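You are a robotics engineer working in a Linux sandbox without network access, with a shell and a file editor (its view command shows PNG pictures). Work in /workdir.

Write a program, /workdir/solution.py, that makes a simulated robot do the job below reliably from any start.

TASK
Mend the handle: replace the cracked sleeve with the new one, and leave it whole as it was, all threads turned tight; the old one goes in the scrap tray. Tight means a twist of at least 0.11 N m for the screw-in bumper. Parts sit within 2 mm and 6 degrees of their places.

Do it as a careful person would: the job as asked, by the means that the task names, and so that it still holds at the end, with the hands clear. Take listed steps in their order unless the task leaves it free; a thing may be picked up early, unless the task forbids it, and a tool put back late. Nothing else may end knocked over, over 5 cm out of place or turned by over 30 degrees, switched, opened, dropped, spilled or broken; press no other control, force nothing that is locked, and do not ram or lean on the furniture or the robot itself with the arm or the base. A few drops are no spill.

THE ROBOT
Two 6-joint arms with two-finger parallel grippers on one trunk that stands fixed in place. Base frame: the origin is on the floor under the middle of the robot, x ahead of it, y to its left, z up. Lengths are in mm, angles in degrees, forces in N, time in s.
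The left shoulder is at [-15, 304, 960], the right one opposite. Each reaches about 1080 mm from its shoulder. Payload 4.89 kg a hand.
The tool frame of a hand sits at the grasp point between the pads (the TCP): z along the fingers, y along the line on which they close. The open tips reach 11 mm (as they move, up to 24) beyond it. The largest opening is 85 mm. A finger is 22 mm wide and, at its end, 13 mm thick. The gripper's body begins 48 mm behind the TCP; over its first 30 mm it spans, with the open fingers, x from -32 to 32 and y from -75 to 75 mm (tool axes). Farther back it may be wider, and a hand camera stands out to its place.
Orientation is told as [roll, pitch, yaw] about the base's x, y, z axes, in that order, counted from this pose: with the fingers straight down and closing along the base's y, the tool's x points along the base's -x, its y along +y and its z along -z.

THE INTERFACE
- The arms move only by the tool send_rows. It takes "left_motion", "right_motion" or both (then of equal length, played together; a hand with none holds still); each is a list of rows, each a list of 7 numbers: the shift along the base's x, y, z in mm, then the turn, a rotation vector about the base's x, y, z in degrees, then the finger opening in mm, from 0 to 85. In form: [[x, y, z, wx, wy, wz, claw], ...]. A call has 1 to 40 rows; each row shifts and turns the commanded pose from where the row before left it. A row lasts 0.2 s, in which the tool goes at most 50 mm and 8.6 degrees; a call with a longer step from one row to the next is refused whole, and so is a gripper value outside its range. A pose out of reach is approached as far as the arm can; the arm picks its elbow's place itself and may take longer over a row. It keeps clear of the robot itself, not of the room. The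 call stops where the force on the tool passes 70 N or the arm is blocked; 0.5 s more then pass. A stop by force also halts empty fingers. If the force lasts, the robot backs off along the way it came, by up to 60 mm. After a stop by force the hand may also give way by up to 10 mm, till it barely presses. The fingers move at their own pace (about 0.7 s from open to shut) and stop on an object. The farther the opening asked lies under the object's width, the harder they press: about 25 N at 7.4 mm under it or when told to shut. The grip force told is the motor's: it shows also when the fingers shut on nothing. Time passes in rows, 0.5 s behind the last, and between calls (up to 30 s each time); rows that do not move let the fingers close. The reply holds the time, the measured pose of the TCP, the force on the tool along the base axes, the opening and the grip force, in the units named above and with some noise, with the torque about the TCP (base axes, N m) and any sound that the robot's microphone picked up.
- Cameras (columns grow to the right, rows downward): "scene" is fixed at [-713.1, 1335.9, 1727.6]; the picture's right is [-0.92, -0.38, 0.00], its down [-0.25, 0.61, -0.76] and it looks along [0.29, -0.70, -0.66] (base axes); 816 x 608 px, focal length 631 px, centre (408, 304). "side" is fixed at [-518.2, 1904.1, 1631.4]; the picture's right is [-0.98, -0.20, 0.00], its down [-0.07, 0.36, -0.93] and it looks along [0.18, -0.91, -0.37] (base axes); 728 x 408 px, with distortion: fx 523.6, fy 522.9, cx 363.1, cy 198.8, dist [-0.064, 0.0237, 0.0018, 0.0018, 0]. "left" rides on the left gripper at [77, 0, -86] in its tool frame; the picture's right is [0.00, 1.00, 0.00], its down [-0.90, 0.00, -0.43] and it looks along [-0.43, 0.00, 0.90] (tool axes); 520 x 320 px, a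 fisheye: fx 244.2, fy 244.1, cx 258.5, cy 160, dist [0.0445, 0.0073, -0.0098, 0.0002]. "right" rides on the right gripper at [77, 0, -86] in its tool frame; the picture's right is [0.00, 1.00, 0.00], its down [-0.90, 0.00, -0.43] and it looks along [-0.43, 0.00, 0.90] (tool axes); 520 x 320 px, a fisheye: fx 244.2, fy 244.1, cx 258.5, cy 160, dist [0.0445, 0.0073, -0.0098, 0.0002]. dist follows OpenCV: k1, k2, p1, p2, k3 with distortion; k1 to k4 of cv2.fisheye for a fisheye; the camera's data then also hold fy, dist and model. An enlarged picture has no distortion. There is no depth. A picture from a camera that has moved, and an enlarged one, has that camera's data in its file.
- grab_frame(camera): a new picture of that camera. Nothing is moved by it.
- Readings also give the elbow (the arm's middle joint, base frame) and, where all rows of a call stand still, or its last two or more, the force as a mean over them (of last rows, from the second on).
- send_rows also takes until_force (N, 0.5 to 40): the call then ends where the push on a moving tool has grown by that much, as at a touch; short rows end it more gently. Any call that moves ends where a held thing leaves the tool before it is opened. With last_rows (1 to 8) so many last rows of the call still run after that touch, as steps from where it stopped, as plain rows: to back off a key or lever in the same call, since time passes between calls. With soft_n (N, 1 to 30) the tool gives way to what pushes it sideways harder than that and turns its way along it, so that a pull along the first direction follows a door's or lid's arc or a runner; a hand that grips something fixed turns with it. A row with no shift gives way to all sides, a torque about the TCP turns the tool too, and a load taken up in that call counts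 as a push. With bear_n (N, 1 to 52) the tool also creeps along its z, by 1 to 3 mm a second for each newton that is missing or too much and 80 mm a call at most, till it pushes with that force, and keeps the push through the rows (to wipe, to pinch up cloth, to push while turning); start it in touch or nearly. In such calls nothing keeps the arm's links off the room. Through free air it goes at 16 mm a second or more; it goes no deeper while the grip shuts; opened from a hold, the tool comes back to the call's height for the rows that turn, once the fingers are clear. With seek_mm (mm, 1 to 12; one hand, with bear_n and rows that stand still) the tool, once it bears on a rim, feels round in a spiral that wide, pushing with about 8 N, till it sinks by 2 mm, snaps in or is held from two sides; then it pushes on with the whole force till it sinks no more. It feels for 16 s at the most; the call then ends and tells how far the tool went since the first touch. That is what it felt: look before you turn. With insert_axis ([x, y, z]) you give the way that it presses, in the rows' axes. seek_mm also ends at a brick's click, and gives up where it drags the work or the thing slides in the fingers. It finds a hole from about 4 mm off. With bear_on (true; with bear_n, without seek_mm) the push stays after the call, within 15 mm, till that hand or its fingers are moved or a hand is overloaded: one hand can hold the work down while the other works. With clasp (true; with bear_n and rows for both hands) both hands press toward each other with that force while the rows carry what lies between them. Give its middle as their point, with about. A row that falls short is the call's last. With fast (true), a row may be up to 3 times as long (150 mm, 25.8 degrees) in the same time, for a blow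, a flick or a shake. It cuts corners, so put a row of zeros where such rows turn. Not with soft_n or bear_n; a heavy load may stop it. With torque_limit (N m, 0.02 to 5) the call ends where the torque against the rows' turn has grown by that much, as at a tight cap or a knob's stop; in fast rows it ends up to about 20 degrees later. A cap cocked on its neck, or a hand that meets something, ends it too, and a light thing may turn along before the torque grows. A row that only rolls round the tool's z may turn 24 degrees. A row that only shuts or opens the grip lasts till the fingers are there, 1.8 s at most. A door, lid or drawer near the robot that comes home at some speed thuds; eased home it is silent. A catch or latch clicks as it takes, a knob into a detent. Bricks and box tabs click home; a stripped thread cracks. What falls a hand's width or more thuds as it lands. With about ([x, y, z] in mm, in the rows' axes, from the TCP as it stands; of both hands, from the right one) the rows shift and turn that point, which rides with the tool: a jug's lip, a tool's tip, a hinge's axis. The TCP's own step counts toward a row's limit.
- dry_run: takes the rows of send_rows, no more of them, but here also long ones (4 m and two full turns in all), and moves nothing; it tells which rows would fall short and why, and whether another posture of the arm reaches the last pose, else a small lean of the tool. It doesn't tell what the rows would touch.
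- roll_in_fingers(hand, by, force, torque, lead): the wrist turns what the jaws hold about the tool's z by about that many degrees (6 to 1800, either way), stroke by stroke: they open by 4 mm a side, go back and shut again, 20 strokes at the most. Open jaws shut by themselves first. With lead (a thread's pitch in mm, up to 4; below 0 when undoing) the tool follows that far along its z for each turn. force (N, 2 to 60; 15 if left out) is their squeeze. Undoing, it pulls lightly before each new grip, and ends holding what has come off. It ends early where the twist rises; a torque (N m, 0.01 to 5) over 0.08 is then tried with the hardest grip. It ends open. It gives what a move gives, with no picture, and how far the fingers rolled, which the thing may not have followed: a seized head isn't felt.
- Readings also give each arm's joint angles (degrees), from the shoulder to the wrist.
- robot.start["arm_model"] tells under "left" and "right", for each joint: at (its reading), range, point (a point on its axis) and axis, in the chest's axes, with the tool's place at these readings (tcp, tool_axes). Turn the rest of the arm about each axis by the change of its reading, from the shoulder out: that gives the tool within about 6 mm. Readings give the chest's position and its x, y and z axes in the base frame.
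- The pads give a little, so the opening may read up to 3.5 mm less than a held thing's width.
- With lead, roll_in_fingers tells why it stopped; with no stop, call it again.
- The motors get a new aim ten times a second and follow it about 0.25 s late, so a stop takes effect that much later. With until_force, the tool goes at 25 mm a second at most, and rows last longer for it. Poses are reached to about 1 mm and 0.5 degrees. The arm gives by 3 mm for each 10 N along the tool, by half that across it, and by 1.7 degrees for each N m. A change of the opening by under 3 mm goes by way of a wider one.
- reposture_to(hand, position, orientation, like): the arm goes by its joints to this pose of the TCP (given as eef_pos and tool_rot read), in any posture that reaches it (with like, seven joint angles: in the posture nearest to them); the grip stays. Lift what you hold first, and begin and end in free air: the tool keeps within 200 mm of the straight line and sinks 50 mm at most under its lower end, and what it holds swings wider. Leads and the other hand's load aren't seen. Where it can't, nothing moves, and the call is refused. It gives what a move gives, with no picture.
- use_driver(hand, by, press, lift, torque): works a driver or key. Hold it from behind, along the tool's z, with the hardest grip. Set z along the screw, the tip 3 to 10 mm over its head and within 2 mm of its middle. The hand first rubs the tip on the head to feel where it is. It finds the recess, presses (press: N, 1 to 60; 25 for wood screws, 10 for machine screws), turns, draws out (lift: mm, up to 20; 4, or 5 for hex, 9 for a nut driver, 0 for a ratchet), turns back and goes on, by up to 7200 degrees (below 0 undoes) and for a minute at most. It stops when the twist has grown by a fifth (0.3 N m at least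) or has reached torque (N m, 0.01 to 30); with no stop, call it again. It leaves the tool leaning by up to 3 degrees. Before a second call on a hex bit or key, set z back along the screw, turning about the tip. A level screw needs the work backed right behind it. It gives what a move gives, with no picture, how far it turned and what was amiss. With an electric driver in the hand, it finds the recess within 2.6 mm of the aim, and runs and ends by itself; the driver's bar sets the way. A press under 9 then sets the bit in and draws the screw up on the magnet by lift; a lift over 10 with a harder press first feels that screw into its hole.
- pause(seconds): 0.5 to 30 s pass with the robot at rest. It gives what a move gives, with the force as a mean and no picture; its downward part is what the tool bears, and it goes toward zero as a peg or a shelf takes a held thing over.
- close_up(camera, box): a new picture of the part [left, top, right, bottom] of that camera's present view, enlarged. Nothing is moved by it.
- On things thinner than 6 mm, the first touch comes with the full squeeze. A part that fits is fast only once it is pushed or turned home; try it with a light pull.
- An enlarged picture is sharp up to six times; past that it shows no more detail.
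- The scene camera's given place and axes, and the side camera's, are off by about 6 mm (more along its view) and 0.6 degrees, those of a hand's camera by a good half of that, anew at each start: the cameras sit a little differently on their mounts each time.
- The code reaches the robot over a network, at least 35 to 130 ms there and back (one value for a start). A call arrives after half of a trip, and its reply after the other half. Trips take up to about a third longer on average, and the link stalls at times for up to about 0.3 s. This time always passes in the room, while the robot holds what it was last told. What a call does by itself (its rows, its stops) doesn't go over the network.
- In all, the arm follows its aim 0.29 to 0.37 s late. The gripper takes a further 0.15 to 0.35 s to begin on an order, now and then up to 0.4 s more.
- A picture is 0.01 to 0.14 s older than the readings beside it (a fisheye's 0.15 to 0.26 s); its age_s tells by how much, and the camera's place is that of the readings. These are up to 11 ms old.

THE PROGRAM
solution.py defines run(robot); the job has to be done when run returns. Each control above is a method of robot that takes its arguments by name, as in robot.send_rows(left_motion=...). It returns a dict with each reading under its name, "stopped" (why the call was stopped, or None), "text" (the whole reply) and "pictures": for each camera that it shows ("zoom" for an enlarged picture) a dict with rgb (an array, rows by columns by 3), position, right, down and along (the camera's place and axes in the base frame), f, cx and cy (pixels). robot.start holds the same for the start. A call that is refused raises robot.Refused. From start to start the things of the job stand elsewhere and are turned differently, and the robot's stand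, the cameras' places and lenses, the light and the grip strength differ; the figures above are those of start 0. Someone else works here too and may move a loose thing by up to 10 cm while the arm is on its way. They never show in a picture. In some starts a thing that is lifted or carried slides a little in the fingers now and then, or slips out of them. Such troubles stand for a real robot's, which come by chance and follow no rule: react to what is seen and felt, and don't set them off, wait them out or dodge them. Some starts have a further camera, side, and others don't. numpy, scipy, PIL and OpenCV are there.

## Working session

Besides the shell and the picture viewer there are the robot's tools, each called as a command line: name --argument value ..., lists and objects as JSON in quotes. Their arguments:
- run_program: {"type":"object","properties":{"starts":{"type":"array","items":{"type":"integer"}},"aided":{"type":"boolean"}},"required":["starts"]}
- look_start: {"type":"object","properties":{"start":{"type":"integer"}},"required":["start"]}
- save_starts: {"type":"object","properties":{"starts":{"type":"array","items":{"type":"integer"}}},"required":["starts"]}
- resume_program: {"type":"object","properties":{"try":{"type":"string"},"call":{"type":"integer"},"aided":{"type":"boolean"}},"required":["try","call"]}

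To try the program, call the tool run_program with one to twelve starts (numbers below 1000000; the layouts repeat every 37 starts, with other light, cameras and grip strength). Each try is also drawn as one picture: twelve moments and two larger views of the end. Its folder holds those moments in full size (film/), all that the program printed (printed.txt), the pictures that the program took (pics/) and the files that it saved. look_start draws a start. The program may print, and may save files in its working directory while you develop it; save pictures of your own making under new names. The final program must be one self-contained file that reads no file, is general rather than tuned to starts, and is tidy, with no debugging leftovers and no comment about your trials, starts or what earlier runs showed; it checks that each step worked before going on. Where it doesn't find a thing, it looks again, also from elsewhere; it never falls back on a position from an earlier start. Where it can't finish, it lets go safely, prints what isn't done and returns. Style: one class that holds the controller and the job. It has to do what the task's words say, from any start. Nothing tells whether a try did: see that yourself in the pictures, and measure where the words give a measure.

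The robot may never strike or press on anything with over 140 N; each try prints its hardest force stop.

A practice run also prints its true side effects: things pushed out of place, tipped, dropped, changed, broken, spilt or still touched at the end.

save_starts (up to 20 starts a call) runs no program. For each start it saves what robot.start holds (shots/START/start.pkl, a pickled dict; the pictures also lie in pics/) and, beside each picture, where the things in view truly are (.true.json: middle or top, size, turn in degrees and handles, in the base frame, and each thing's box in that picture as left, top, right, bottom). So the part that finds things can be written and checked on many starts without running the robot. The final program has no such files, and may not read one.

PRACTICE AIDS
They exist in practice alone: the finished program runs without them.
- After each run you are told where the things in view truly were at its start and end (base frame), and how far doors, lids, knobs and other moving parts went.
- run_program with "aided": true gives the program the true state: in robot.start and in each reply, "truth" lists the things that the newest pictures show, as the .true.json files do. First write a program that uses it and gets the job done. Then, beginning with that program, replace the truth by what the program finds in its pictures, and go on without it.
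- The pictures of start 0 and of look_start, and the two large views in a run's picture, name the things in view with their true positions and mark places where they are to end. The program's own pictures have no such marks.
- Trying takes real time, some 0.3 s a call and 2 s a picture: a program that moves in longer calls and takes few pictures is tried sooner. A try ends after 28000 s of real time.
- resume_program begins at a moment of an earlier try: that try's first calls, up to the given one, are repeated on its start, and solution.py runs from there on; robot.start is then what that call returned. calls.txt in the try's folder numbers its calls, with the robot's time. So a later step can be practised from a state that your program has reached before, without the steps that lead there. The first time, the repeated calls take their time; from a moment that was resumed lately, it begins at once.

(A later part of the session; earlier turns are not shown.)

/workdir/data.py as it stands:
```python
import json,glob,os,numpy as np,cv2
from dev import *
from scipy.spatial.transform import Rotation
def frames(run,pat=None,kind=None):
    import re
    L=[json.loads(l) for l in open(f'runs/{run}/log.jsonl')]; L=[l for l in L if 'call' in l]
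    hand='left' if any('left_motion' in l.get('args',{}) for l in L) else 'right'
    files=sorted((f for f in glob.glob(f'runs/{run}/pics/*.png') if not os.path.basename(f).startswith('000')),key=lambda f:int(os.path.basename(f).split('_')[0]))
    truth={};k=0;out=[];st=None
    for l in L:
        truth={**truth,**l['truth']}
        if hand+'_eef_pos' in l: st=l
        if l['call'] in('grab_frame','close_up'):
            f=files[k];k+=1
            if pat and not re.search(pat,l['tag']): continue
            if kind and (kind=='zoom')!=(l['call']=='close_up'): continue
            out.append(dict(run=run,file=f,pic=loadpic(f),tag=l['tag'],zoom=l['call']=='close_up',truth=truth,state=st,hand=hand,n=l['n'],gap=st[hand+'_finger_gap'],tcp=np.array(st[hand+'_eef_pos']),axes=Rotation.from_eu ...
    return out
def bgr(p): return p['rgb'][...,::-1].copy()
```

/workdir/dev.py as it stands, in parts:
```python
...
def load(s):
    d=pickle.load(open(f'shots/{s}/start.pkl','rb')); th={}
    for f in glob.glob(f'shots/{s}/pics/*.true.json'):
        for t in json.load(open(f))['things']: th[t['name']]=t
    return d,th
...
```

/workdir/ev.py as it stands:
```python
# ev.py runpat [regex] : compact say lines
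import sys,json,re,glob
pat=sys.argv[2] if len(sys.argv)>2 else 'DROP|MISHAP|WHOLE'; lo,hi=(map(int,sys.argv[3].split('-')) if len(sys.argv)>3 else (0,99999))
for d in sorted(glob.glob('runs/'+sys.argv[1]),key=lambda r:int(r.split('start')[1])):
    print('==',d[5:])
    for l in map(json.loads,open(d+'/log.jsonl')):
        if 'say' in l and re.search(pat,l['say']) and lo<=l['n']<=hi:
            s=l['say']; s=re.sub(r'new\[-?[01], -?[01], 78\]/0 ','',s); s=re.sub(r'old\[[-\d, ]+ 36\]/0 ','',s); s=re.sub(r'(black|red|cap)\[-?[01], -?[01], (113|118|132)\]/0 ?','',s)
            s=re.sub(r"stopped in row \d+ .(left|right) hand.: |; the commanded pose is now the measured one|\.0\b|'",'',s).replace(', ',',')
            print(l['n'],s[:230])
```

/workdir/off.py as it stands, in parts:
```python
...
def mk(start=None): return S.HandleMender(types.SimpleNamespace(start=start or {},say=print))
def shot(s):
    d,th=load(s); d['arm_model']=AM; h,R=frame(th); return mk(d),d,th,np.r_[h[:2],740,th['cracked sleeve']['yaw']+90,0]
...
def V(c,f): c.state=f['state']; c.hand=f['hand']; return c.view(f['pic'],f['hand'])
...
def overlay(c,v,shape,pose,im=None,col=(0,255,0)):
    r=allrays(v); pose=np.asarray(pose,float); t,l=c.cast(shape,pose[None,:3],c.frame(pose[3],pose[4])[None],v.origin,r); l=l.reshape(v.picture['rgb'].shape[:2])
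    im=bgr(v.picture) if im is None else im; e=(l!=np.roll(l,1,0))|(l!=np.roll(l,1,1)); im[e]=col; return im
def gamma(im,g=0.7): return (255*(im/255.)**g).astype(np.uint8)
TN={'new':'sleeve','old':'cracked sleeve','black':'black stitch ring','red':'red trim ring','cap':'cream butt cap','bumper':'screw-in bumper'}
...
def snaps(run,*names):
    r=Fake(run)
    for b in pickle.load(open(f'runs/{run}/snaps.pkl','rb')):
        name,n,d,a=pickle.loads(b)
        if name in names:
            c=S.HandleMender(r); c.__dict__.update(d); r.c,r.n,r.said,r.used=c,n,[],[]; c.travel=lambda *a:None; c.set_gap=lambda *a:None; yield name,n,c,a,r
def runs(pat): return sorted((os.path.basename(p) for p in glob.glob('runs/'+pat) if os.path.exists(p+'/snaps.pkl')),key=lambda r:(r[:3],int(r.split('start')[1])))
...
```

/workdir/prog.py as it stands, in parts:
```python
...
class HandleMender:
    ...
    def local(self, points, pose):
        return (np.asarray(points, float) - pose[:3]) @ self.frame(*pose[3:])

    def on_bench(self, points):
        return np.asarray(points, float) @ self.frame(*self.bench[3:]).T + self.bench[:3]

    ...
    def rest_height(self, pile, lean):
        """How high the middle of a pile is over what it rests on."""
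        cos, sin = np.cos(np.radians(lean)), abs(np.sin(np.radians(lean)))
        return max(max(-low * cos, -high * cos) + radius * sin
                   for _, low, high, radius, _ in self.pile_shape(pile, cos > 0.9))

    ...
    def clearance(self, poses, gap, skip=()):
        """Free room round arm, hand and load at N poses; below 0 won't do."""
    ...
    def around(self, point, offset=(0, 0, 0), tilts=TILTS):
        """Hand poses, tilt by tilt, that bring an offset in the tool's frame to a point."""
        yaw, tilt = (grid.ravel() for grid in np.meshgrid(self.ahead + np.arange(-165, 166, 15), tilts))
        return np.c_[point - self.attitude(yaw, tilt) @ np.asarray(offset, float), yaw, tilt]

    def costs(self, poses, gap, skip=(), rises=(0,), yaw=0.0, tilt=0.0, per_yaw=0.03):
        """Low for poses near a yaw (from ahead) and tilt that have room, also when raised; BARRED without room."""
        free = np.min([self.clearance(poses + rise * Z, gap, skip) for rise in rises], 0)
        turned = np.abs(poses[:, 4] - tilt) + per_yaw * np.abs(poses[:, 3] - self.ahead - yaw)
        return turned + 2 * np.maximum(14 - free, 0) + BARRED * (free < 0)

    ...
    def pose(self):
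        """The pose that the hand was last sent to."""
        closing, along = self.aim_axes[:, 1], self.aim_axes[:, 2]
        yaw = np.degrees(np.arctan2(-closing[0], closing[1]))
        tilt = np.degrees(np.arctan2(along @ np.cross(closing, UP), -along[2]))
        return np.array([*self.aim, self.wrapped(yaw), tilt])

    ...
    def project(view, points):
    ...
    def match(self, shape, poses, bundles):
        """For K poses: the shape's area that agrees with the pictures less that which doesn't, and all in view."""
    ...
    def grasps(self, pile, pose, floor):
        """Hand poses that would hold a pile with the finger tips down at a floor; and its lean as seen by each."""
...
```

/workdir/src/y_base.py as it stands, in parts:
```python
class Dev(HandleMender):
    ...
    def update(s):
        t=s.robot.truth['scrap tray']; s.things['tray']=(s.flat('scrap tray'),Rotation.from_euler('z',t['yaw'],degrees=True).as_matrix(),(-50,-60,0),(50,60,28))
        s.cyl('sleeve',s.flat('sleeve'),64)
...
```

run_program --starts '[2,3,6,11,13,15,16,17]' --aided true

```text
start 2: the program ran to its end; ended at 1318 s after 642 calls; force stops 0; side effects: none; picture: runs/025_start2/film.png
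truly, at the start (base frame, mm): sleeve middle [926.0, -356.0, 772.0], turned 112.0 degrees; cream butt cap middle [783.0, -310.0, 872.0], turned -90.0 degrees; screw-in bumper middle [783.0, -310.0, 875.0], turned -90.0 degrees; cracked sleeve middle [783.0, -310.0, 818.0], turned -90.0 degrees; scrap tray top [697.0, -398.0, 744.0], turned -50.0 degrees
truly, at the end (base frame, mm): sleeve middle [783.0, -310.0, 818.0], turned 111.0 degrees; black stitch ring middle [784.0, -310.0, 853.0], turned -89.0 degrees; red trim ring middle [783.0, -310.0, 858.0], turned -89.0 degrees; cream butt cap middle [905.0, -331.0, 752.0], turned 127.0 degrees; screw-in bumper middle [905.0, -330.0, 766.0], turned 6.0 degrees; cracked sleeve middle [698.0, -397.0, 776.0], turned -30.0 degrees; scrap tray top [697.0, -398.0, 744.0], turned -50.0 degrees; handle leaflet middle [1089.0, -416.0, 873.0], turned -87.0 degrees; scrap tray middle [697.0, -398.0, 754.0], turned -50.0 degrees; red joint protector middle [653.0, -125.0, 774.0], turned -90.0 degrees; nickel joint pin middle [653.0, -71.0, 788.0], turned -90.0 degrees; pin joint leaflet middle [1067.0, 25.0, 873.0], turned -90.0 degrees; brass joint ring middle [653.0, -17.0, 760.0], turned -90.0 degrees; joint parts board middle [653.0, 10.0, 755.0], turned -90.0 degrees
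Looking again, as the stitch ring has slid in the fingers.
Looking again, as the cracked sleeve has slid in the fingers.
Looking again, as the stitch ring has slid in the fingers.
Looking again, as the trim ring is not to be seen.
Looking again, as the butt cap has slid in the fingers.
Looking again, as the butt cap has slid in the fingers.
Looking again, as the butt cap has slid in the fingers.
Looking again, as the butt cap has slid in the fingers.
Looking again, as the butt cap has slid in the fingers.
Looking again, as the butt cap has slid in the fingers.
Looking again, as the butt cap has slid in the fingers.
Looking again, as the butt cap has slid in the fingers.
Looking again, as the butt cap has slid in the fingers.
Looking again, as the butt cap has slid in the fingers.
Looking again, as the butt cap has slid in the fingers.
Looking again, as the butt cap has slid in the fingers.
Giving up, as the job makes no headway. Not done: the butt cap isn't fitted; the bumper isn't fitted; the bumper isn't tightened.

start 3: the program ran to its end; ended at 1183 s after 611 calls; force stops 0; side effects: none; picture: runs/025_start3/film.png
truly, at the start (base frame, mm): sleeve middle [981.0, 225.0, 772.0], turned -177.0 degrees; black stitch ring middle [808.0, 370.0, 853.0], turned -45.0 degrees; red trim ring middle [808.0, 370.0, 858.0], turned -45.0 degrees; cream butt cap middle [808.0, 370.0, 872.0], turned -45.0 degrees; screw-in bumper middle [808.0, 370.0, 875.0], turned -45.0 degrees; cracked sleeve middle [808.0, 370.0, 818.0], turned -45.0 degrees; scrap tray top [734.0, 211.0, 744.0], turned -133.0 degrees; nickel joint pin middle [547.0, 447.0, 788.0], turned -45.0 degrees; brass joint ring middle [509.0, 485.0, 760.0], turned -45.0 degrees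; black joint ring middle [471.0, 523.0, 760.0], turned -45.0 degrees; cream joint collar middle [433.0, 561.0, 766.0], turned -45.0 degrees; red joint protector middle [585.0, 409.0, 774.0], turned -45.0 degrees; joint parts board middle [490.0, 504.0, 755.0], turned -45.0 degrees; purple stitch ring middle [395.0, 600.0, 761.0], turned -45.0 degrees; scrap tray middle [734.0, 211.0, 754.0], turned -133.0 degrees; pin joint leaflet middle [772.0, 807.0, 873.0], turned -45.0 degrees
truly, at the end (base frame, mm): sleeve middle [808.0, 370.0, 818.0], turned -178.0 degrees; black stitch ring middle [808.0, 370.0, 853.0], turned -40.0 degrees; red trim ring middle [808.0, 370.0, 858.0], turned -40.0 degrees; cream butt cap middle [949.0, 341.0, 752.0], turned -38.0 degrees; screw-in bumper middle [948.0, 341.0, 766.0], turned -169.0 degrees; cracked sleeve middle [731.0, 210.0, 776.0], turned -41.0 degrees; scrap tray top [734.0, 211.0, 744.0], turned -133.0 degrees; handle leaflet middle [1086.0, 501.0, 873.0], turned -46.0 degrees; scrap tray middle [734.0, 211.0, 754.0], turned -133.0 degrees; red joint protector middle [585.0, 409.0, 774.0], turned -45.0 degrees; nickel joint pin middle [547.0, 447.0, 788.0], turned -45.0 degrees
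Looking again, as the stitch ring has slid in the fingers.
Looking again, as the stitch ring has slid in the fingers.
Looking again, as the butt cap has slid in the fingers.
Looking again, as the butt cap has slid in the fingers.
Looking again, as the butt cap has slid in the fingers.
Looking again, as the butt cap has slid in the fingers.
Looking again, as the butt cap has slid in the fingers.
Looking again, as the butt cap has slid in the fingers.
Looking again, as the butt cap has slid in the fingers.
Looking again, as the butt cap has slid in the fingers.
Looking again, as the butt cap has slid in the fingers.
Looking again, as the butt cap has slid in the fingers.
Looking again, as the butt cap has slid in the fingers.
Looking again, as the butt cap has slid in the fingers.
Looking again, as the butt cap has slid in the fingers.
Looking again, as the butt cap has slid in the fingers.
Giving up, as the job makes no headway. Not done: the butt cap isn't fitted; the bumper isn't fitted; the bumper isn't tightened.

start 6: the program ran to its end; ended at 1129 s after 604 calls; force stops 0; side effects: none; picture: runs/025_start6/film.png
truly, at the start (base frame, mm): sleeve middle [638.0, -435.0, 772.0], turned -123.0 degrees; cream butt cap middle [733.0, -360.0, 872.0], turned -90.0 degrees; screw-in bumper middle [733.0, -360.0, 875.0], turned -90.0 degrees; cracked sleeve middle [733.0, -360.0, 818.0], turned -90.0 degrees; scrap tray top [763.0, -500.0, 744.0], turned -90.0 degrees; nickel joint pin middle [603.0, -121.0, 788.0], turned -90.0 degrees; brass joint ring middle [603.0, -67.0, 760.0], turned -90.0 degrees; black joint ring middle [603.0, -13.0, 760.0], turned -90.0 degrees; cream joint collar middle [603.0, 41.0, 766.0], turned -90.0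 degrees; red joint protector middle [603.0, -175.0, 774.0], turned -90.0 degrees; joint parts board middle [603.0, -40.0, 755.0], turned -90.0 degrees; purple stitch ring middle [603.0, 95.0, 761.0], turned -90.0 degrees
truly, at the end (base frame, mm): sleeve middle [733.0, -360.0, 818.0], turned -121.0 degrees; cream butt cap middle [612.0, -340.0, 752.0], turned -81.0 degrees; screw-in bumper middle [611.0, -339.0, 766.0], turned 140.0 degrees; cracked sleeve middle [763.0, -500.0, 776.0], turned -28.0 degrees; scrap tray top [763.0, -500.0, 744.0], turned -90.0 degrees; red joint protector middle [603.0, -175.0, 774.0], turned -90.0 degrees; nickel joint pin middle [603.0, -121.0, 788.0], turned -90.0 degrees; scrap tray middle [763.0, -500.0, 754.0], turned -90.0 degrees; brass joint ring middle [603.0, -67.0, 760.0], turned -90.0 degrees; joint parts board middle [603.0, -40.0, 755.0], turned -90.0 degrees; black joint ring middle [603.0, -13.0, 760.0], turned -90.0 degrees; cream joint collar middle [603.0, 41.0, 766.0], turned -90.0 degrees; handle leaflet middle [987.0, -464.0, 873.0], turned -94.0 degrees; purple stitch ring middle [603.0, 95.0, 761.0], turned -90.0 degrees
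Looking again, as the stitch ring has slid in the fingers.
Looking again, as the stitch ring has slid in the fingers.
Looking again, as the butt cap has slid in the fingers.
Looking again, as the butt cap has slid in the fingers.
Looking again, as the butt cap has slid in the fingers.
Looking again, as the butt cap has slid in the fingers.
Looking again, as the butt cap has slid in the fingers.
Looking again, as the butt cap has slid in the fingers.
Looking again, as the butt cap has slid in the fingers.
Looking again, as the butt cap has slid in the fingers.
Looking again, as the butt cap has slid in the fingers.
Looking again, as the butt cap slipped out of the fingers.
Looking again, as the butt cap has slid in the fingers.
Looking again, as the butt cap has slid in the fingers.
Looking again, as the butt cap has slid in the fingers.
Looking again, as the butt cap has slid in the fingers.
Giving up, as the job makes no headway. Not done: the butt cap isn't fitted; the bumper isn't fitted; the bumper isn't tightened.

start 11: the program ran to its end; ended at 507 s after 259 calls; force stops 0; side effects: none; picture: runs/025_start11/film.png
truly, at the start (base frame, mm): sleeve middle [757.0, 166.0, 772.0], turned -109.0 degrees; cream butt cap middle [808.0, 370.0, 872.0], turned -45.0 degrees; screw-in bumper middle [808.0, 370.0, 875.0], turned -45.0 degrees; cracked sleeve middle [808.0, 370.0, 818.0], turned -45.0 degrees; scrap tray top [928.0, 292.0, 744.0], turned -45.0 degrees; nickel joint pin middle [547.0, 447.0, 788.0], turned -45.0 degrees; red joint protector middle [585.0, 409.0, 774.0], turned -45.0 degrees; brass joint ring middle [509.0, 485.0, 760.0], turned -45.0 degrees; black joint ring middle [471.0, 523.0, 760.0], turned -45.0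 degrees; cream joint collar middle [433.0, 562.0, 766.0], turned -45.0 degrees; joint parts board middle [490.0, 504.0, 755.0], turned -45.0 degrees
truly, at the end (base frame, mm): sleeve middle [808.0, 370.0, 818.0], turned -109.0 degrees; black stitch ring middle [808.0, 370.0, 853.0], turned -38.0 degrees; red trim ring middle [808.0, 370.0, 858.0], turned -38.0 degrees; cream butt cap middle [753.0, 257.0, 752.0], turned -39.0 degrees; screw-in bumper middle [752.0, 257.0, 766.0], turned -166.0 degrees; cracked sleeve middle [930.0, 290.0, 776.0], turned -43.0 degrees; scrap tray top [928.0, 292.0, 744.0], turned -45.0 degrees; handle leaflet middle [1080.0, 494.0, 873.0], turned -47.0 degrees; pin joint leaflet middle [772.0, 807.0, 873.0], turned -45.0 degrees; scrap tray middle [928.0, 292.0, 754.0], turned -45.0 degrees; red joint protector middle [585.0, 409.0, 774.0], turned -45.0 degrees; nickel joint pin middle [547.0, 447.0, 788.0], turned -45.0 degrees; brass joint ring middle [509.0, 485.0, 760.0], turned -45.0 degrees; joint parts board middle [490.0, 504.0, 755.0], turned -45.0 degrees; black joint ring middle [471.0, 523.0, 760.0], turned -45.0 degrees
Looking again, as the stitch ring has slid in the fingers.
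Looking again, as the stitch ring has slid in the fingers.
Looking again, as the butt cap has slid in the fingers.
Giving up, as the butt cap lies out of reach. Not done: the butt cap isn't fitted; the bumper isn't fitted; the bumper isn't tightened.

start 13: the program ran to its end; ended at 1122 s after 580 calls; force stops 0; side effects: none; picture: runs/025_start13/film.png
truly, at the start (base frame, mm): sleeve middle [804.0, 112.0, 772.0], turned -174.0 degrees; black stitch ring middle [773.0, 334.0, 853.0], turned -45.0 degrees; cream butt cap middle [773.0, 334.0, 872.0], turned -45.0 degrees; screw-in bumper middle [773.0, 334.0, 875.0], turned -45.0 degrees; cracked sleeve middle [773.0, 334.0, 818.0], turned -45.0 degrees; scrap tray top [868.0, 366.0, 744.0], turned -134.0 degrees; nickel joint pin middle [512.0, 412.0, 788.0], turned -45.0 degrees; cream joint collar middle [397.0, 526.0, 766.0], turned -45.0 degrees; black joint ring middle [436.0, 488.0, 760.0], turned -45.0 degrees; brass joint ring middle [474.0, 450.0, 760.0], turned -45.0 degrees; joint parts board middle [455.0, 469.0, 755.0], turned -45.0 degrees; purple stitch ring middle [359.0, 564.0, 761.0], turned -45.0 degrees; red joint protector middle [550.0, 373.0, 774.0], turned -45.0 degrees; blue chalk box middle [296.0, 663.0, 751.0], turned -37.0 degrees; green tip tin middle [363.0, 730.0, 748.0], turned -51.0 degrees
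truly, at the end (base frame, mm): sleeve middle [773.0, 335.0, 818.0], turned -174.0 degrees; black stitch ring middle [772.0, 334.0, 853.0], turned -43.0 degrees; red trim ring middle [772.0, 334.0, 858.0], turned -43.0 degrees; cream butt cap middle [809.0, 187.0, 752.0], turned -42.0 degrees; screw-in bumper middle [809.0, 189.0, 766.0], turned -167.0 degrees; cracked sleeve middle [868.0, 366.0, 776.0], turned -58.0 degrees; scrap tray top [868.0, 366.0, 744.0], turned -134.0 degrees; scrap tray middle [868.0, 366.0, 754.0], turned -134.0 degrees; red joint protector middle [550.0, 373.0, 774.0], turned -45.0 degrees; handle leaflet middle [1047.0, 466.0, 873.0], turned -45.0 degrees; nickel joint pin middle [512.0, 412.0, 788.0], turned -45.0 degrees; brass joint ring middle [474.0, 450.0, 760.0], turned -45.0 degrees
Looking again, as the stitch ring has slid in the fingers.
Looking again, as the cracked sleeve has slid in the fingers.
Looking again, as the butt cap has slid in the fingers.
Looking again, as the butt cap has slid in the fingers.
Looking again, as the butt cap slipped out of the fingers.
Looking again, as the butt cap has slid in the fingers.
Looking again, as the butt cap has slid in the fingers.
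Looking again, as the butt cap has slid in the fingers.
Looking again, as the butt cap has slid in the fingers.
Looking again, as the butt cap has slid in the fingers.
Looking again, as the butt cap has slid in the fingers.
Looking again, as the butt cap has slid in the fingers.
Looking again, as stopped in row 5 (left hand): the held thing left the tool; the commanded pose is now the measured one.
Looking again, as the butt cap has slid in the fingers.
Looking again, as the butt cap slipped out of the fingers.
Looking again, as the butt cap slipped out of the fingers.
Giving up, as the job makes no headway. Not done: the butt cap isn't fitted; the bumper isn't fitted; the bumper isn't tightened.

start 15: the program ran to its end; ended at 708 s after 330 calls; force stops 0; side effects: none; picture: runs/025_start15/film.png
truly, at the start (base frame, mm): sleeve middle [952.0, 109.0, 772.0], turned 54.0 degrees; black stitch ring middle [879.0, 299.0, 853.0], turned -45.0 degrees; cream butt cap middle [879.0, 299.0, 872.0], turned -45.0 degrees; screw-in bumper middle [879.0, 299.0, 875.0], turned -45.0 degrees; cracked sleeve middle [879.0, 299.0, 818.0], turned -45.0 degrees; scrap tray top [815.0, 162.0, 744.0], turned 168.0 degrees; nickel joint pin middle [618.0, 376.0, 788.0], turned -45.0 degrees; brass joint ring middle [580.0, 414.0, 760.0], turned -45.0 degrees; black joint ring middle [542.0, 453.0, 760.0], turned -45.0 degrees; cream joint collar middle [503.0, 491.0, 766.0], turned -45.0 degrees; red joint protector middle [656.0, 338.0, 774.0], turned -45.0 degrees; joint parts board middle [561.0, 433.0, 755.0], turned -45.0 degrees; purple stitch ring middle [465.0, 529.0, 761.0], turned -45.0 degrees
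truly, at the end (base frame, mm): sleeve middle [879.0, 299.0, 818.0], turned 53.0 degrees; black stitch ring middle [879.0, 300.0, 853.0], turned -44.0 degrees; red trim ring middle [879.0, 300.0, 858.0], turned -44.0 degrees; cream butt cap middle [948.0, 369.0, 752.0], turned -43.0 degrees; screw-in bumper middle [948.0, 369.0, 766.0], turned -160.0 degrees; cracked sleeve middle [814.0, 160.0, 776.0], turned -44.0 degrees; scrap tray top [815.0, 162.0, 744.0], turned 168.0 degrees; pin joint leaflet middle [843.0, 737.0, 873.0], turned -45.0 degrees; handle leaflet middle [1148.0, 433.0, 873.0], turned -45.0 degrees; red joint protector middle [656.0, 338.0, 774.0], turned -45.0 degrees; nickel joint pin middle [618.0, 376.0, 788.0], turned -45.0 degrees; brass joint ring middle [580.0, 414.0, 760.0], turned -45.0 degrees; joint parts board middle [561.0, 433.0, 755.0], turned -45.0 degrees; scrap tray middle [815.0, 162.0, 754.0], turned 168.0 degrees; black joint ring middle [542.0, 453.0, 760.0], turned -45.0 degrees; cream joint collar middle [503.0, 491.0, 766.0], turned -45.0 degrees
Looking again, as the stitch ring has slid in the fingers.
Looking again, as the stitch ring has slid in the fingers.
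Looking again, as the stitch ring has slid in the fingers.
Looking again, as the butt cap has slid in the fingers.
Giving up, as the butt cap lies out of reach. Not done: the butt cap isn't fitted; the bumper isn't fitted; the bumper isn't tightened.

start 16: the program ran to its end; ended at 397 s after 182 calls; force stops 0; side effects: none; picture: runs/025_start16/film.png
truly, at the start (base frame, mm): sleeve middle [694.0, 230.0, 772.0], turned -20.0 degrees; black stitch ring middle [844.0, 264.0, 853.0], turned -45.0 degrees; cream butt cap middle [844.0, 264.0, 872.0], turned -45.0 degrees; screw-in bumper middle [844.0, 264.0, 875.0], turned -45.0 degrees; cracked sleeve middle [844.0, 264.0, 818.0], turned -45.0 degrees; scrap tray top [937.0, 128.0, 744.0], turned -139.0 degrees; nickel joint pin middle [583.0, 341.0, 788.0], turned -45.0 degrees; black joint ring middle [506.0, 417.0, 760.0], turned -45.0 degrees; cream joint collar middle [468.0, 455.0, 766.0], turned -45.0 degrees; brass joint ring middle [544.0, 379.0, 760.0], turned -45.0 degrees; red joint protector middle [621.0, 303.0, 774.0], turned -45.0 degrees; joint parts board middle [525.0, 398.0, 755.0], turned -45.0 degrees; purple stitch ring middle [430.0, 494.0, 761.0], turned -45.0 degrees
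truly, at the end (base frame, mm): sleeve middle [844.0, 264.0, 818.0], turned -20.0 degrees; black stitch ring middle [790.0, 151.0, 743.0], turned -45.0 degrees; red trim ring middle [790.0, 151.0, 748.0], turned -45.0 degrees; cream butt cap middle [790.0, 151.0, 762.0], turned -45.0 degrees; screw-in bumper middle [789.0, 151.0, 766.0], turned -164.0 degrees; cracked sleeve middle [936.0, 128.0, 776.0], turned -60.0 degrees; scrap tray top [937.0, 128.0, 744.0], turned -139.0 degrees; scrap tray middle [937.0, 128.0, 754.0], turned -139.0 degrees; red joint protector middle [621.0, 303.0, 774.0], turned -45.0 degrees; nickel joint pin middle [583.0, 341.0, 788.0], turned -45.0 degrees; handle leaflet middle [1104.0, 380.0, 873.0], turned -49.0 degrees; brass joint ring middle [544.0, 379.0, 760.0], turned -45.0 degrees
Looking again, as the stitch ring has slid in the fingers.
Looking again, as the cracked sleeve has slid in the fingers.
Giving up, as the stitch ring lies out of reach. Not done: the stitch ring isn't fitted; the trim ring isn't fitted; the butt cap isn't fitted; the bumper isn't fitted; the bumper isn't tightened.

start 17: the program ran to its end; ended at 1032 s after 553 calls; force stops 0; side effects: none; picture: runs/025_start17/film.png
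truly, at the start (base frame, mm): sleeve middle [682.0, 290.0, 772.0], turned -110.0 degrees; cream butt cap middle [808.0, 370.0, 872.0], turned -45.0 degrees; screw-in bumper middle [808.0, 370.0, 875.0], turned -45.0 degrees; cracked sleeve middle [808.0, 370.0, 818.0], turned -45.0 degrees; scrap tray top [867.0, 221.0, 744.0], turned 13.0 degrees; nickel joint pin middle [547.0, 447.0, 788.0], turned -45.0 degrees; cream joint collar middle [433.0, 562.0, 766.0], turned -45.0 degrees; black joint ring middle [471.0, 523.0, 760.0], turned -45.0 degrees; brass joint ring middle [509.0, 485.0, 760.0], turned -45.0 degrees; purple stitch ring middle [394.0, 600.0, 761.0], turned -45.0 degrees; joint parts board middle [490.0, 504.0, 755.0], turned -45.0 degrees; red joint protector middle [585.0, 409.0, 774.0], turned -45.0 degrees
truly, at the end (base frame, mm): sleeve middle [808.0, 370.0, 818.0], turned -110.0 degrees; black stitch ring middle [809.0, 370.0, 853.0], turned -14.0 degrees; red trim ring middle [809.0, 370.0, 858.0], turned -14.0 degrees; cream butt cap middle [736.0, 214.0, 752.0], turned -37.0 degrees; screw-in bumper middle [736.0, 214.0, 766.0], turned -175.0 degrees; cracked sleeve middle [866.0, 219.0, 776.0], turned -44.0 degrees; scrap tray top [867.0, 221.0, 744.0], turned 13.0 degrees; scrap tray middle [867.0, 221.0, 754.0], turned 13.0 degrees; red joint protector middle [585.0, 409.0, 774.0], turned -45.0 degrees; nickel joint pin middle [547.0, 447.0, 788.0], turned -45.0 degrees; handle leaflet middle [1020.0, 429.0, 873.0], turned -42.0 degrees; brass joint ring middle [509.0, 485.0, 760.0], turned -45.0 degrees; joint parts board middle [490.0, 504.0, 755.0], turned -45.0 degrees; black joint ring middle [471.0, 523.0, 760.0], turned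 -45.0 degrees
Looking again, as the stitch ring has slid in the fingers.
Looking again, as the new sleeve has slid in the fingers.
Looking again, as the butt cap has slid in the fingers.
Looking again, as the butt cap has slid in the fingers.
Looking again, as the butt cap has slid in the fingers.
Looking again, as the butt cap has slid in the fingers.
Looking again, as the butt cap has slid in the fingers.
Looking again, as the butt cap has slid in the fingers.
Looking again, as the butt cap has slid in the fingers.
Looking again, as the butt cap has slid in the fingers.
Looking again, as the butt cap slipped out of the fingers.
Looking again, as stopped in row 1 (left hand): the held thing left the tool; the commanded pose is now the measured one.
Looking again, as the butt cap has slid in the fingers.
Looking again, as the butt cap has slid in the fingers.
Looking again, as the butt cap has slid in the fingers.
Looking again, as the butt cap has slid in the fingers.
Giving up, as the job makes no headway. Not done: the butt cap isn't fitted; the bumper isn't fitted; the bumper isn't tightened.
```

```bash
cd /workdir; python ev.py '025_start1[16]' 'SLIDE|MISHAP|^sag|ERR load|hover|drag' | cut -c1-120 | head -70
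```

```text
== 025_start11
73 sag black -10.5 0.82 2128.53
76 sag black -0.75 0.78 1772.01
76 MISHAP lift the stitch ring has slid in the fingers tcp [2,1,182] 30.8 new[-181,-107,32]/0 old[-1,1,78]/0 black[0,0,1
80 sag black -8.25 0.84 1950.27
80 ERR load black [-1.5,0.1,9.45] tilt 0
112 sag old 1.5 0.78 1570.8
115 sag old -0.75 0.86 2142.65
115 ERR load old [-2.12,0.42,-0.5] tilt 0
117 sag old -3 0.86 2211.48
117 ERR load old [-0.42,0.49,1.5] tilt 0
129 hover (new,) 0.98 1630.49 [-0.25,-0.5,0] [7.07,-0]
134 sag new -0.75 0.94 2130.29
137 sag new -1.5 0.9 2160.29
137 ERR load new [0.82,0.94,-0.1] tilt 0
139 sag new -0.75 0.84 2137.35
139 ERR load new [-1.48,-0.85,-0.6] tilt 0
155 hover (black,red,cap,bumper) 0.91 1322.61 [1.5,-0.5,0] [7.07,-0]
164 SLIDE (black,red,cap,bumper) 8
169 sag black 6.75 0.89 1561.98
172 sag black 5.25 0.82 1590.22
172 MISHAP lift the stitch ring has slid in the fingers tcp [-120,-22,68] 30.5 black[-120,-23,3]/0 red[-119,-23,8]/0 cap
176 sag black 2.25 0.81 1653.76
176 ERR load black [-0.92,-0.97,-1.7] tilt 0
197 hover (black,red) 0.87 642.46 [0.5,0.5,0] [7.07,-0]
214 ERR load black [-0.27,-1.03,-3] tilt 0
215 ERR load black [0.35,0.97,-1.9] tilt 0
232 hover (cap,bumper) 0.95 1371.31 [0.25,0.5,0] [7.07,0]
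237 sag cap -11.25 0.73 1766.71
240 sag cap -2.25 0.91 1510.79
240 MISHAP lift the butt cap has slid in the fingers tcp [-123,-120,69] 30.5 cap[-123,-119,58]/1 bumper[-122,-118,61]/1
244 sag cap -11.25 0.91 1697.88
244 ERR load cap [0.2,0.45,9] tilt 1
== 025_start16
67 SLIDE (black,red,cap,bumper) 3
72 sag black -1.5 0.77 1798.48
75 sag black 3 0.76 1662.58
75 MISHAP lift the stitch ring has slid in the fingers tcp [-1,1,181] 30.2 new[-130,82,32]/0 old[0,-1,78]/0 black[-2,1,1
79 sag black -2.25 0.79 1773.77
79 ERR load black [0.77,0.2,4.9] tilt 0
97 SLIDE (old,) 9
108 sag old 12 0.78 1577.86
111 sag old 11.25 0.69 1932.62
111 MISHAP lift the cracked sleeve has slid in the fingers tcp [-0,-1,210] 30.2 new[-130,82,32]/0 old[1,-1,181]/0 black[
114 sag old 1.5 0.72 2153.24
114 ERR load old [-1,-0.48,-0.48] tilt 1
138 hover (old,) 0.71 1795.42 [0,-0.75,0] [-15.1,10]
143 sag old 3 0.83 2105.58
146 sag old 3.75 0.81 2123.23
146 ERR load old [-0.67,1.26,-0.59] tilt 0
148 sag old 3 0.83 2135.59
148 ERR load old [-2.61,0.31,1.19] tilt 1
160 hover (new,) 0.88 1657.19 [0.5,1,0] [-15.1,0]
165 sag new 2.25 0.88 2038.51
168 sag new 0.75 0.79 2102.05
168 ERR load new [2,-0.33,0.32] tilt 0
170 sag new 3 0.83 2036.75
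170 ERR load new [1.12,0.45,0.41] tilt 0
```

```bash
cd /workdir; python ev.py '025_start1[156]' 'examine|MISHAP' 165-999 | cut -c1-190 | tail -14; cat > t26.py <<'EOF'
from off import *
run=sys.argv[1]
L=list(snaps(run,'pick_up'))[-2:]
for name,n,c,a,r in L:
    pile,target,leans=a; pose=c.things[pile].pose
    print(n,pile,c.local(pose[:3],c.bench),c.local(target,c.bench),leans,c.load,c.gap,{k:c.local(t.pose[:3],c.bench).round().tolist() for k,t in c.things.items()})
    floor=pose[2]-c.rest_height(pile,pose[4])+1.5
    poses,seen=c.grasps(pile,pose,floor)
    print([ (rise,c.clearance(poses+rise*S.Z,47,[pile]).max()) for rise in(0,30,60)])
    print(c.costs(c.around(target),47,[pile,'handle'],(0,60)).min())
EOF
python t26.py 025_start16; python t26.py 025_start11; python t26.py 025_start15
```

```text
240 MISHAP lift the butt cap has slid in the fingers tcp [-123,-120,69] 30.5 cap[-123,-119,58]/1 bumper[-122,-118,61]/1
258 examine cap (cap,bumper) [239.8,94.72,26.5] [0,180] 0.89 364.17 [(296,2,25),(319,1,90),(325,2,180)]
== 025_start15
191 MISHAP lift the stitch ring has slid in the fingers tcp [98,-2,68] 30.2 black[99,-2,3]/0 red[99,-1,8]/0 cap[98,-1,60]/0 bumper[99,-1,62]/0
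209 examine cap (cap,bumper) [99.54,80.4,12.5] [0,0] 0.81 3155.42 [(2445,4,0),(2450,3,0),(2549,2,0)]
213 examine red (black,red) [97.16,-2.4,5] [0,0] 0.75 1379.79 [(819,1,0),(834,1,90),(1033,2,0)]
257 MISHAP put_on the butt cap has slid in the fingers tcp [2,0,187] 30 cap[2,1,174]/0 bumper[2,1,177]/0
273 examine cap (cap,bumper) [204.01,120.41,15.5] [216,90] 0.6 533.82 [(293,1,90),(293,1,180),(319,2,90)]
289 examine cap (cap,) [203.97,109.34,15.5] [192,90] 0.83 400.36 [(324,1,0),(324,1,180),(332,1,90)]
293 examine bumper (bumper,) [98.2,0.2,43] [0,0] 0.83 1651.22 [(307,1,180),(335,1,77),(1362,1,0)]
299 examine bumper (bumper,) [98.33,-0.2,43] [0,0] 0.84 1354.91 [(359,1,180),(516,1,77),(1142,1,0)]
314 examine cap (cap,) [205.73,108.27,15.5] [249,90] 0.83 352.86 [(281,1,0),(286,1,180),(292,1,90)]
330 examine cap (cap,) [232.69,107.86,15.5] [30,90] 0.91 674.06 [(599,1,0),(600,1,180),(612,1,90)]
== 025_start16
182 ('black', 'red', 'cap') [206.58 110.3   17.5 ] [  0.   0. 134.] [0] None 85 {'fixtures': [0.0, 0.0, 0.0], 'handle': [0.0, 0.0, 0.0], 'leaflet': [160.0, -110.0, 0.0], 'other leaflet': [180.0, 335.0, 0.0], 'tray': [-31.0, -164.0, 0.0], ('black', 'red', 'cap'): [207.0, 110.0, 18.0], ('bumper',): [-119.0, -41.0, 43.0], ('old',): [-31.0, -164.0, 36.0]}
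[(0, np.float64(-18.753418666647242)), (30, np.float64(-15.633839742528046)), (60, np.float64(-1.0022388269721887))]
0.0
182 ('black', 'red', 'cap') [206.58 110.3   17.5 ] [-120.   60.   25.] [0] None 85 {'fixtures': [0.0, 0.0, 0.0], 'handle': [0.0, 0.0, 0.0], 'leaflet': [160.0, -110.0, 0.0], 'other leaflet': [180.0, 335.0, 0.0], 'tray': [-31.0, -164.0, 0.0], ('black', 'red', 'cap'): [207.0, 110.0, 18.0], ('bumper',): [-119.0, -41.0, 43.0], ('old',): [-31.0, -164.0, 36.0]}
[(0, np.float64(-18.753418666647242)), (30, np.float64(-15.633839742528046)), (60, np.float64(-1.0022388269721887))]
0.0
258 ('cap', 'bumper') [239.8   94.72  26.5 ] [-120.  -40.   25.] [90, -90] None 85 {'fixtures': [0.0, 0.0, 0.0], 'handle': [0.0, 0.0, 0.0], 'leaflet': [181.0, -110.0, 0.0], 'other leaflet': [180.0, 335.0, 0.0], 'tray': [30.0, -142.0, 0.0], ('old',): [30.0, -142.0, 36.0], ('cap', 'bumper'): [240.0, 95.0, 26.0]}
[(0, np.float64(-23.624136054349208)), (30, np.float64(-18.33385308344445)), (60, np.float64(-16.383502487671354))]
0.0
258 ('cap', 'bumper') [239.8   94.72  26.5 ] [-120.  -40.   25.] [180] None 85 {'fixtures': [0.0, 0.0, 0.0], 'handle': [0.0, 0.0, 0.0], 'leaflet': [181.0, -110.0, 0.0], 'other leaflet': [180.0, 335.0, 0.0], 'tray': [30.0, -142.0, 0.0], ('old',): [30.0, -142.0, 36.0], ('cap', 'bumper'): [240.0, 95.0, 26.0]}
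[(0, np.float64(-23.624136054349208)), (30, np.float64(-18.33385308344445)), (60, np.float64(-16.383502487671354))]
0.0
330 ('cap',) [232.69 107.86  15.5 ] [ -40. -140.   25.] [0] None 85 {'fixtures': [0.0, 0.0, 0.0], 'handle': [0.0, 0.0, 0.0], 'leaflet': [182.0, -110.0, 0.0], 'other leaflet': [180.0, 335.0, 0.0], 'tray': [-144.0, -53.0, 0.0], ('old',): [-144.0, -53.0, 36.0], ('bumper',): [98.0, -0.0, 43.0], ('cap',): [233.0, 108.0, 16.0]}
[(0, np.float64(-28.407129418755098)), (30, np.float64(-19.22787091482499)), (60, np.float64(-18.69351436881071))]
10.0
330 ('cap',) [232.69 107.86  15.5 ] [ -40. -140.   25.] [90, -90] None 85 {'fixtures': [0.0, 0.0, 0.0], 'handle': [0.0, 0.0, 0.0], 'leaflet': [182.0, -110.0, 0.0], 'other leaflet': [180.0, 335.0, 0.0], 'tray': [-144.0, -53.0, 0.0], ('old',): [-144.0, -53.0, 36.0], ('bumper',): [98.0, -0.0, 43.0], ('cap',): [233.0, 108.0, 16.0]}
[(0, np.float64(-28.407129418755098)), (30, np.float64(-19.22787091482499)), (60, np.float64(-18.69351436881071))]
10.0
```

```bash
cd /workdir; cat > t27.py <<'EOF'
from off import *
import cv2
ims=[]
for run,k in(('025_start16',-1),('025_start15',-1)):
    name,n,c,a,r=list(snaps(run,'take_stock'))[k]
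    f=next(f for f in r.fs if f['n']>n); v=V(c,f); im=gamma(bgr(f['pic']))
    for key in('leaflet','other leaflet'): im=overlay(c,v,c.things[key].shape,c.things[key].pose,im)
    u,w=c.project(v,c.on_bench([210,110,15])); cv2.circle(im,(int(u),int(w)),8,(0,0,255),1); ims.append(im)
    z=[f for f in r.fs if f['tag']=='examine' and f['n']>n][:2]
    ims.append(np.hstack([cv2.resize(gamma(bgr(q['pic'])),(260,320)) for q in z]))
cv2.imwrite('v/a.png',np.vstack([np.hstack(ims[:2]),np.hstack(ims[2:])]))
R=[]
for s in range(37):
    try: c,d,th,b=shot(s)
    except Exception as e: continue
    for k in('handle leaflet','pin joint leaflet'):
        if k in th: R.append([k[0]=='p',*c.local(th[k]['centre'],b)[:2],(th[k]['yaw']+90-b[3]+180)%360-180,*th[k]['size']])
R=np.array(R,float)
for p in(0,1): print(len(R[R[:,0]==p]),R[R[:,0]==p].min(0),R[R[:,0]==p].max(0))
EOF
python t27.py
```

```text
Traceback (most recent call last):
  File "/workdir/t27.py", line 10, in <module>
    ims.append(np.hstack([cv2.resize(gamma(bgr(q['pic'])),(260,320)) for q in z]))
               ~~~~~~~~~^^^^^^^^^^^^^^^^^^^^^^^^^^^^^^^^^^^^^^^^^^^^^^^^^^^^^^^^^
ValueError: need at least one array to concatenate
```

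View /workdir/v/a.png

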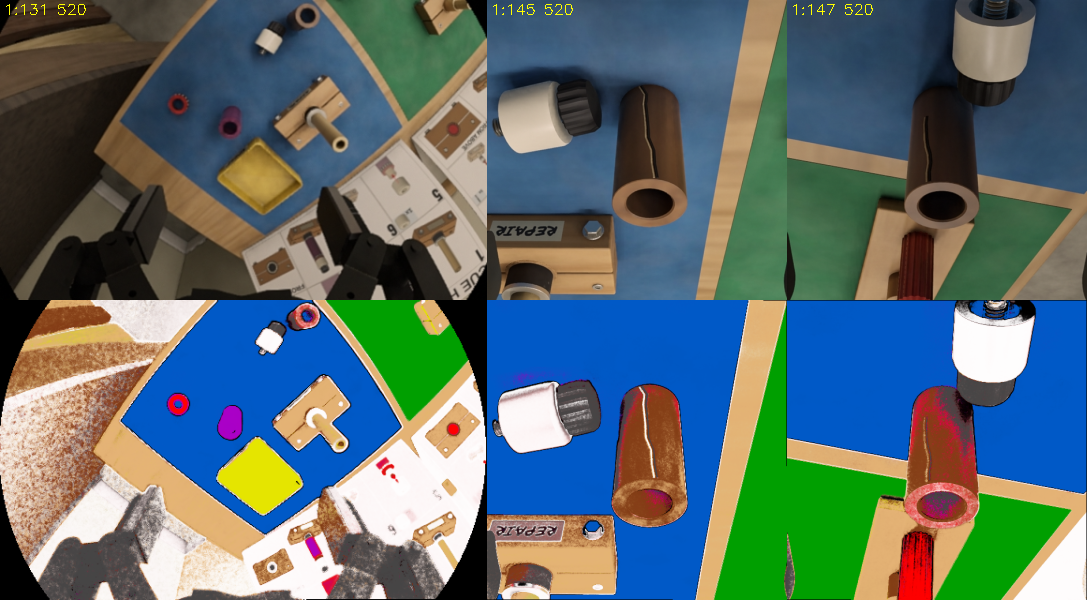

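```bash
cd /workdir; sed -i "s/(('025_start16',-1),('025_start15',-1))/(('025_start16',-1),('025_start15',-2))/; s/z=\[f for f in r.fs if f\['tag'\]=='examine' and f\['n'\]>n\]\[:2\]/z=[f for f in r.fs if f['zoom'] and f['n']>n][:2] or [f,f]/" t27.py; python t27.py
```

```text
Traceback (most recent call last):
  File "/workdir/t27.py", line 19, in <module>
    for p in(0,1): print(len(R[R[:,0]==p]),R[R[:,0]==p].min(0),R[R[:,0]==p].max(0))
                                           ~~~~~~~~~~~~~~~~^^^
ValueError: zero-size array to reduction operation minimum which has no identity
```

View /workdir/v/a.png

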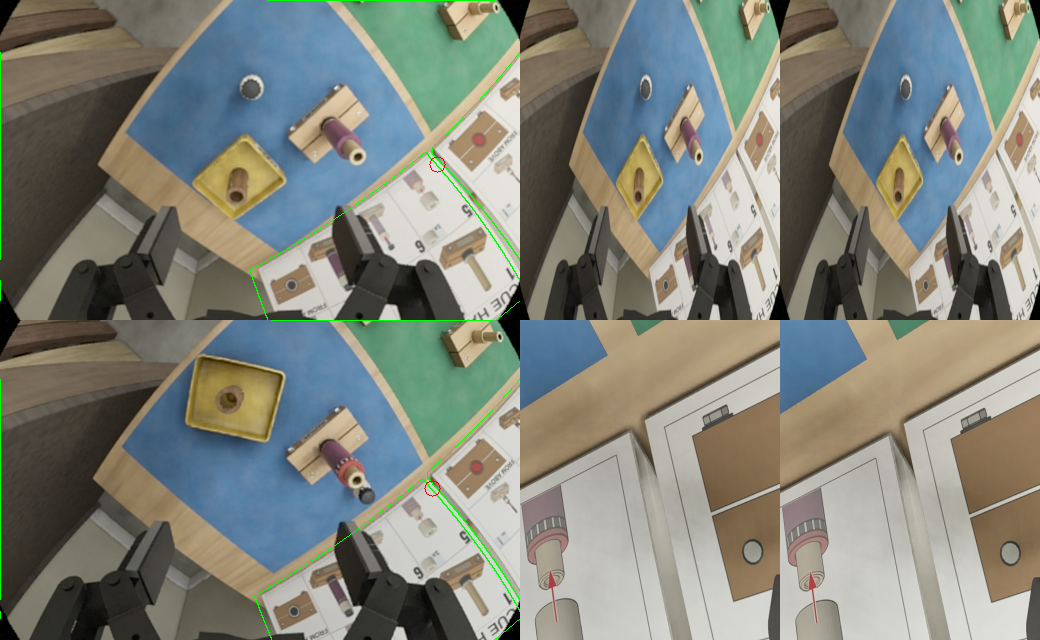

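```bash
cd /workdir; cat > t28.py <<'EOF'
from off import *
import re,collections
R=collections.defaultdict(list)
for run in runs('02[1-5]*'):
    L=[json.loads(l) for l in open(f'runs/{run}/log.jsonl')]; truth={}
    S0=[s for s in pickle.load(open(f'runs/{run}/snaps.pkl','rb'))][-1]; b=pickle.loads(S0)[2]['bench']; c=mk(); c.bench=b
    for l in L:
        truth.update(l.get('truth',{})); s=l.get('say','')
        m=re.match(r"examine (\w+) (\(.*?\)) (\[.*?\]) (\[.*?\]) (\S+) (\S+)",s)
        if m and float(m[5])>0.5 and float(m[6])>200 and TN[m[1]] in truth:
            p=np.array(eval(m[3])); d=np.linalg.norm((c.local(truth[TN[m[1]]]['centre'],b)-p)[:2]); pile=eval(m[2])
            R[('ok' if d<25 else 'FALSE',pile[0],len(pile))].append((float(m[6]),float(m[5]),p.round().astype(int).tolist()[:2]))
for k,v in sorted(R.items()):
    v.sort(); print(k,len(v),[(int(a),q) for a,q,p in v[:4]] if k[0]=='ok' else [(int(a),q,p) for a,q,p in v[::-1][:7]])
EOF
python t28.py
```

```text
('FALSE', 'black', 1) 37 [(1287, 0.63, [-281, -33]), (1246, 0.78, [-294, 82]), (1239, 0.84, [-278, 148]), (1239, 0.77, [-284, 63]), (1237, 0.8, [-284, 84]), (1237, 0.8, [-286, 82]), (1237, 0.79, [-286, 70])]
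('FALSE', 'black', 3) 10 [(766, 0.89, [232, 107]), (730, 0.8, [207, 110]), (646, 0.52, [305, 131]), (542, 0.56, [288, 132]), (538, 0.62, [308, 132]), (538, 0.54, [290, 132]), (529, 0.59, [291, 132])]
('FALSE', 'bumper', 1) 9 [(1140, 0.86, [-88, -41]), (1121, 0.86, [-86, -42]), (1112, 0.88, [-88, -40]), (1103, 0.89, [-88, -41]), (1101, 0.88, [-86, -44]), (1067, 0.91, [-88, -42]), (1056, 0.9, [-86, -42])]
('FALSE', 'cap', 1) 4 [(674, 0.91, [233, 108]), (400, 0.83, [204, 109]), (352, 0.83, [206, 108]), (266, 0.84, [315, 138])]
('FALSE', 'cap', 2) 9 [(560, 0.6, [296, 131]), (533, 0.6, [204, 120]), (506, 0.62, [295, 132]), (493, 0.51, [284, 131]), (450, 0.62, [300, 132]), (447, 0.62, [284, 132]), (427, 0.57, [299, 132])]
('ok', 'black', 1) 6 [(1069, 0.73), (1081, 0.51), (1081, 0.51), (1088, 0.64)]
('ok', 'black', 2) 18 [(1273, 0.59), (1320, 0.56), (1363, 0.53), (1375, 0.66)]
('ok', 'black', 3) 1 [(2632, 0.68)]
('ok', 'black', 4) 15 [(2492, 0.82), (3128, 0.76), (3132, 0.75), (3200, 0.8)]
('ok', 'bumper', 1) 6 [(1339, 0.53), (1341, 0.76), (1343, 0.78), (1354, 0.84)]
('ok', 'cap', 1) 11 [(1045, 0.88), (1051, 0.85), (1764, 0.92), (1985, 0.56)]
('ok', 'cap', 2) 92 [(1594, 0.93), (2481, 0.84), (2483, 0.74), (2497, 0.63)]
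('ok', 'new', 1) 42 [(3677, 0.89), (3852, 0.99), (3856, 0.88), (3858, 0.79)]
('ok', 'old', 1) 24 [(3829, 0.73), (3858, 0.83), (3861, 0.84), (3870, 0.74)]
('ok', 'red', 1) 16 [(477, 0.51), (556, 0.55), (608, 0.7), (674, 0.67)]
```

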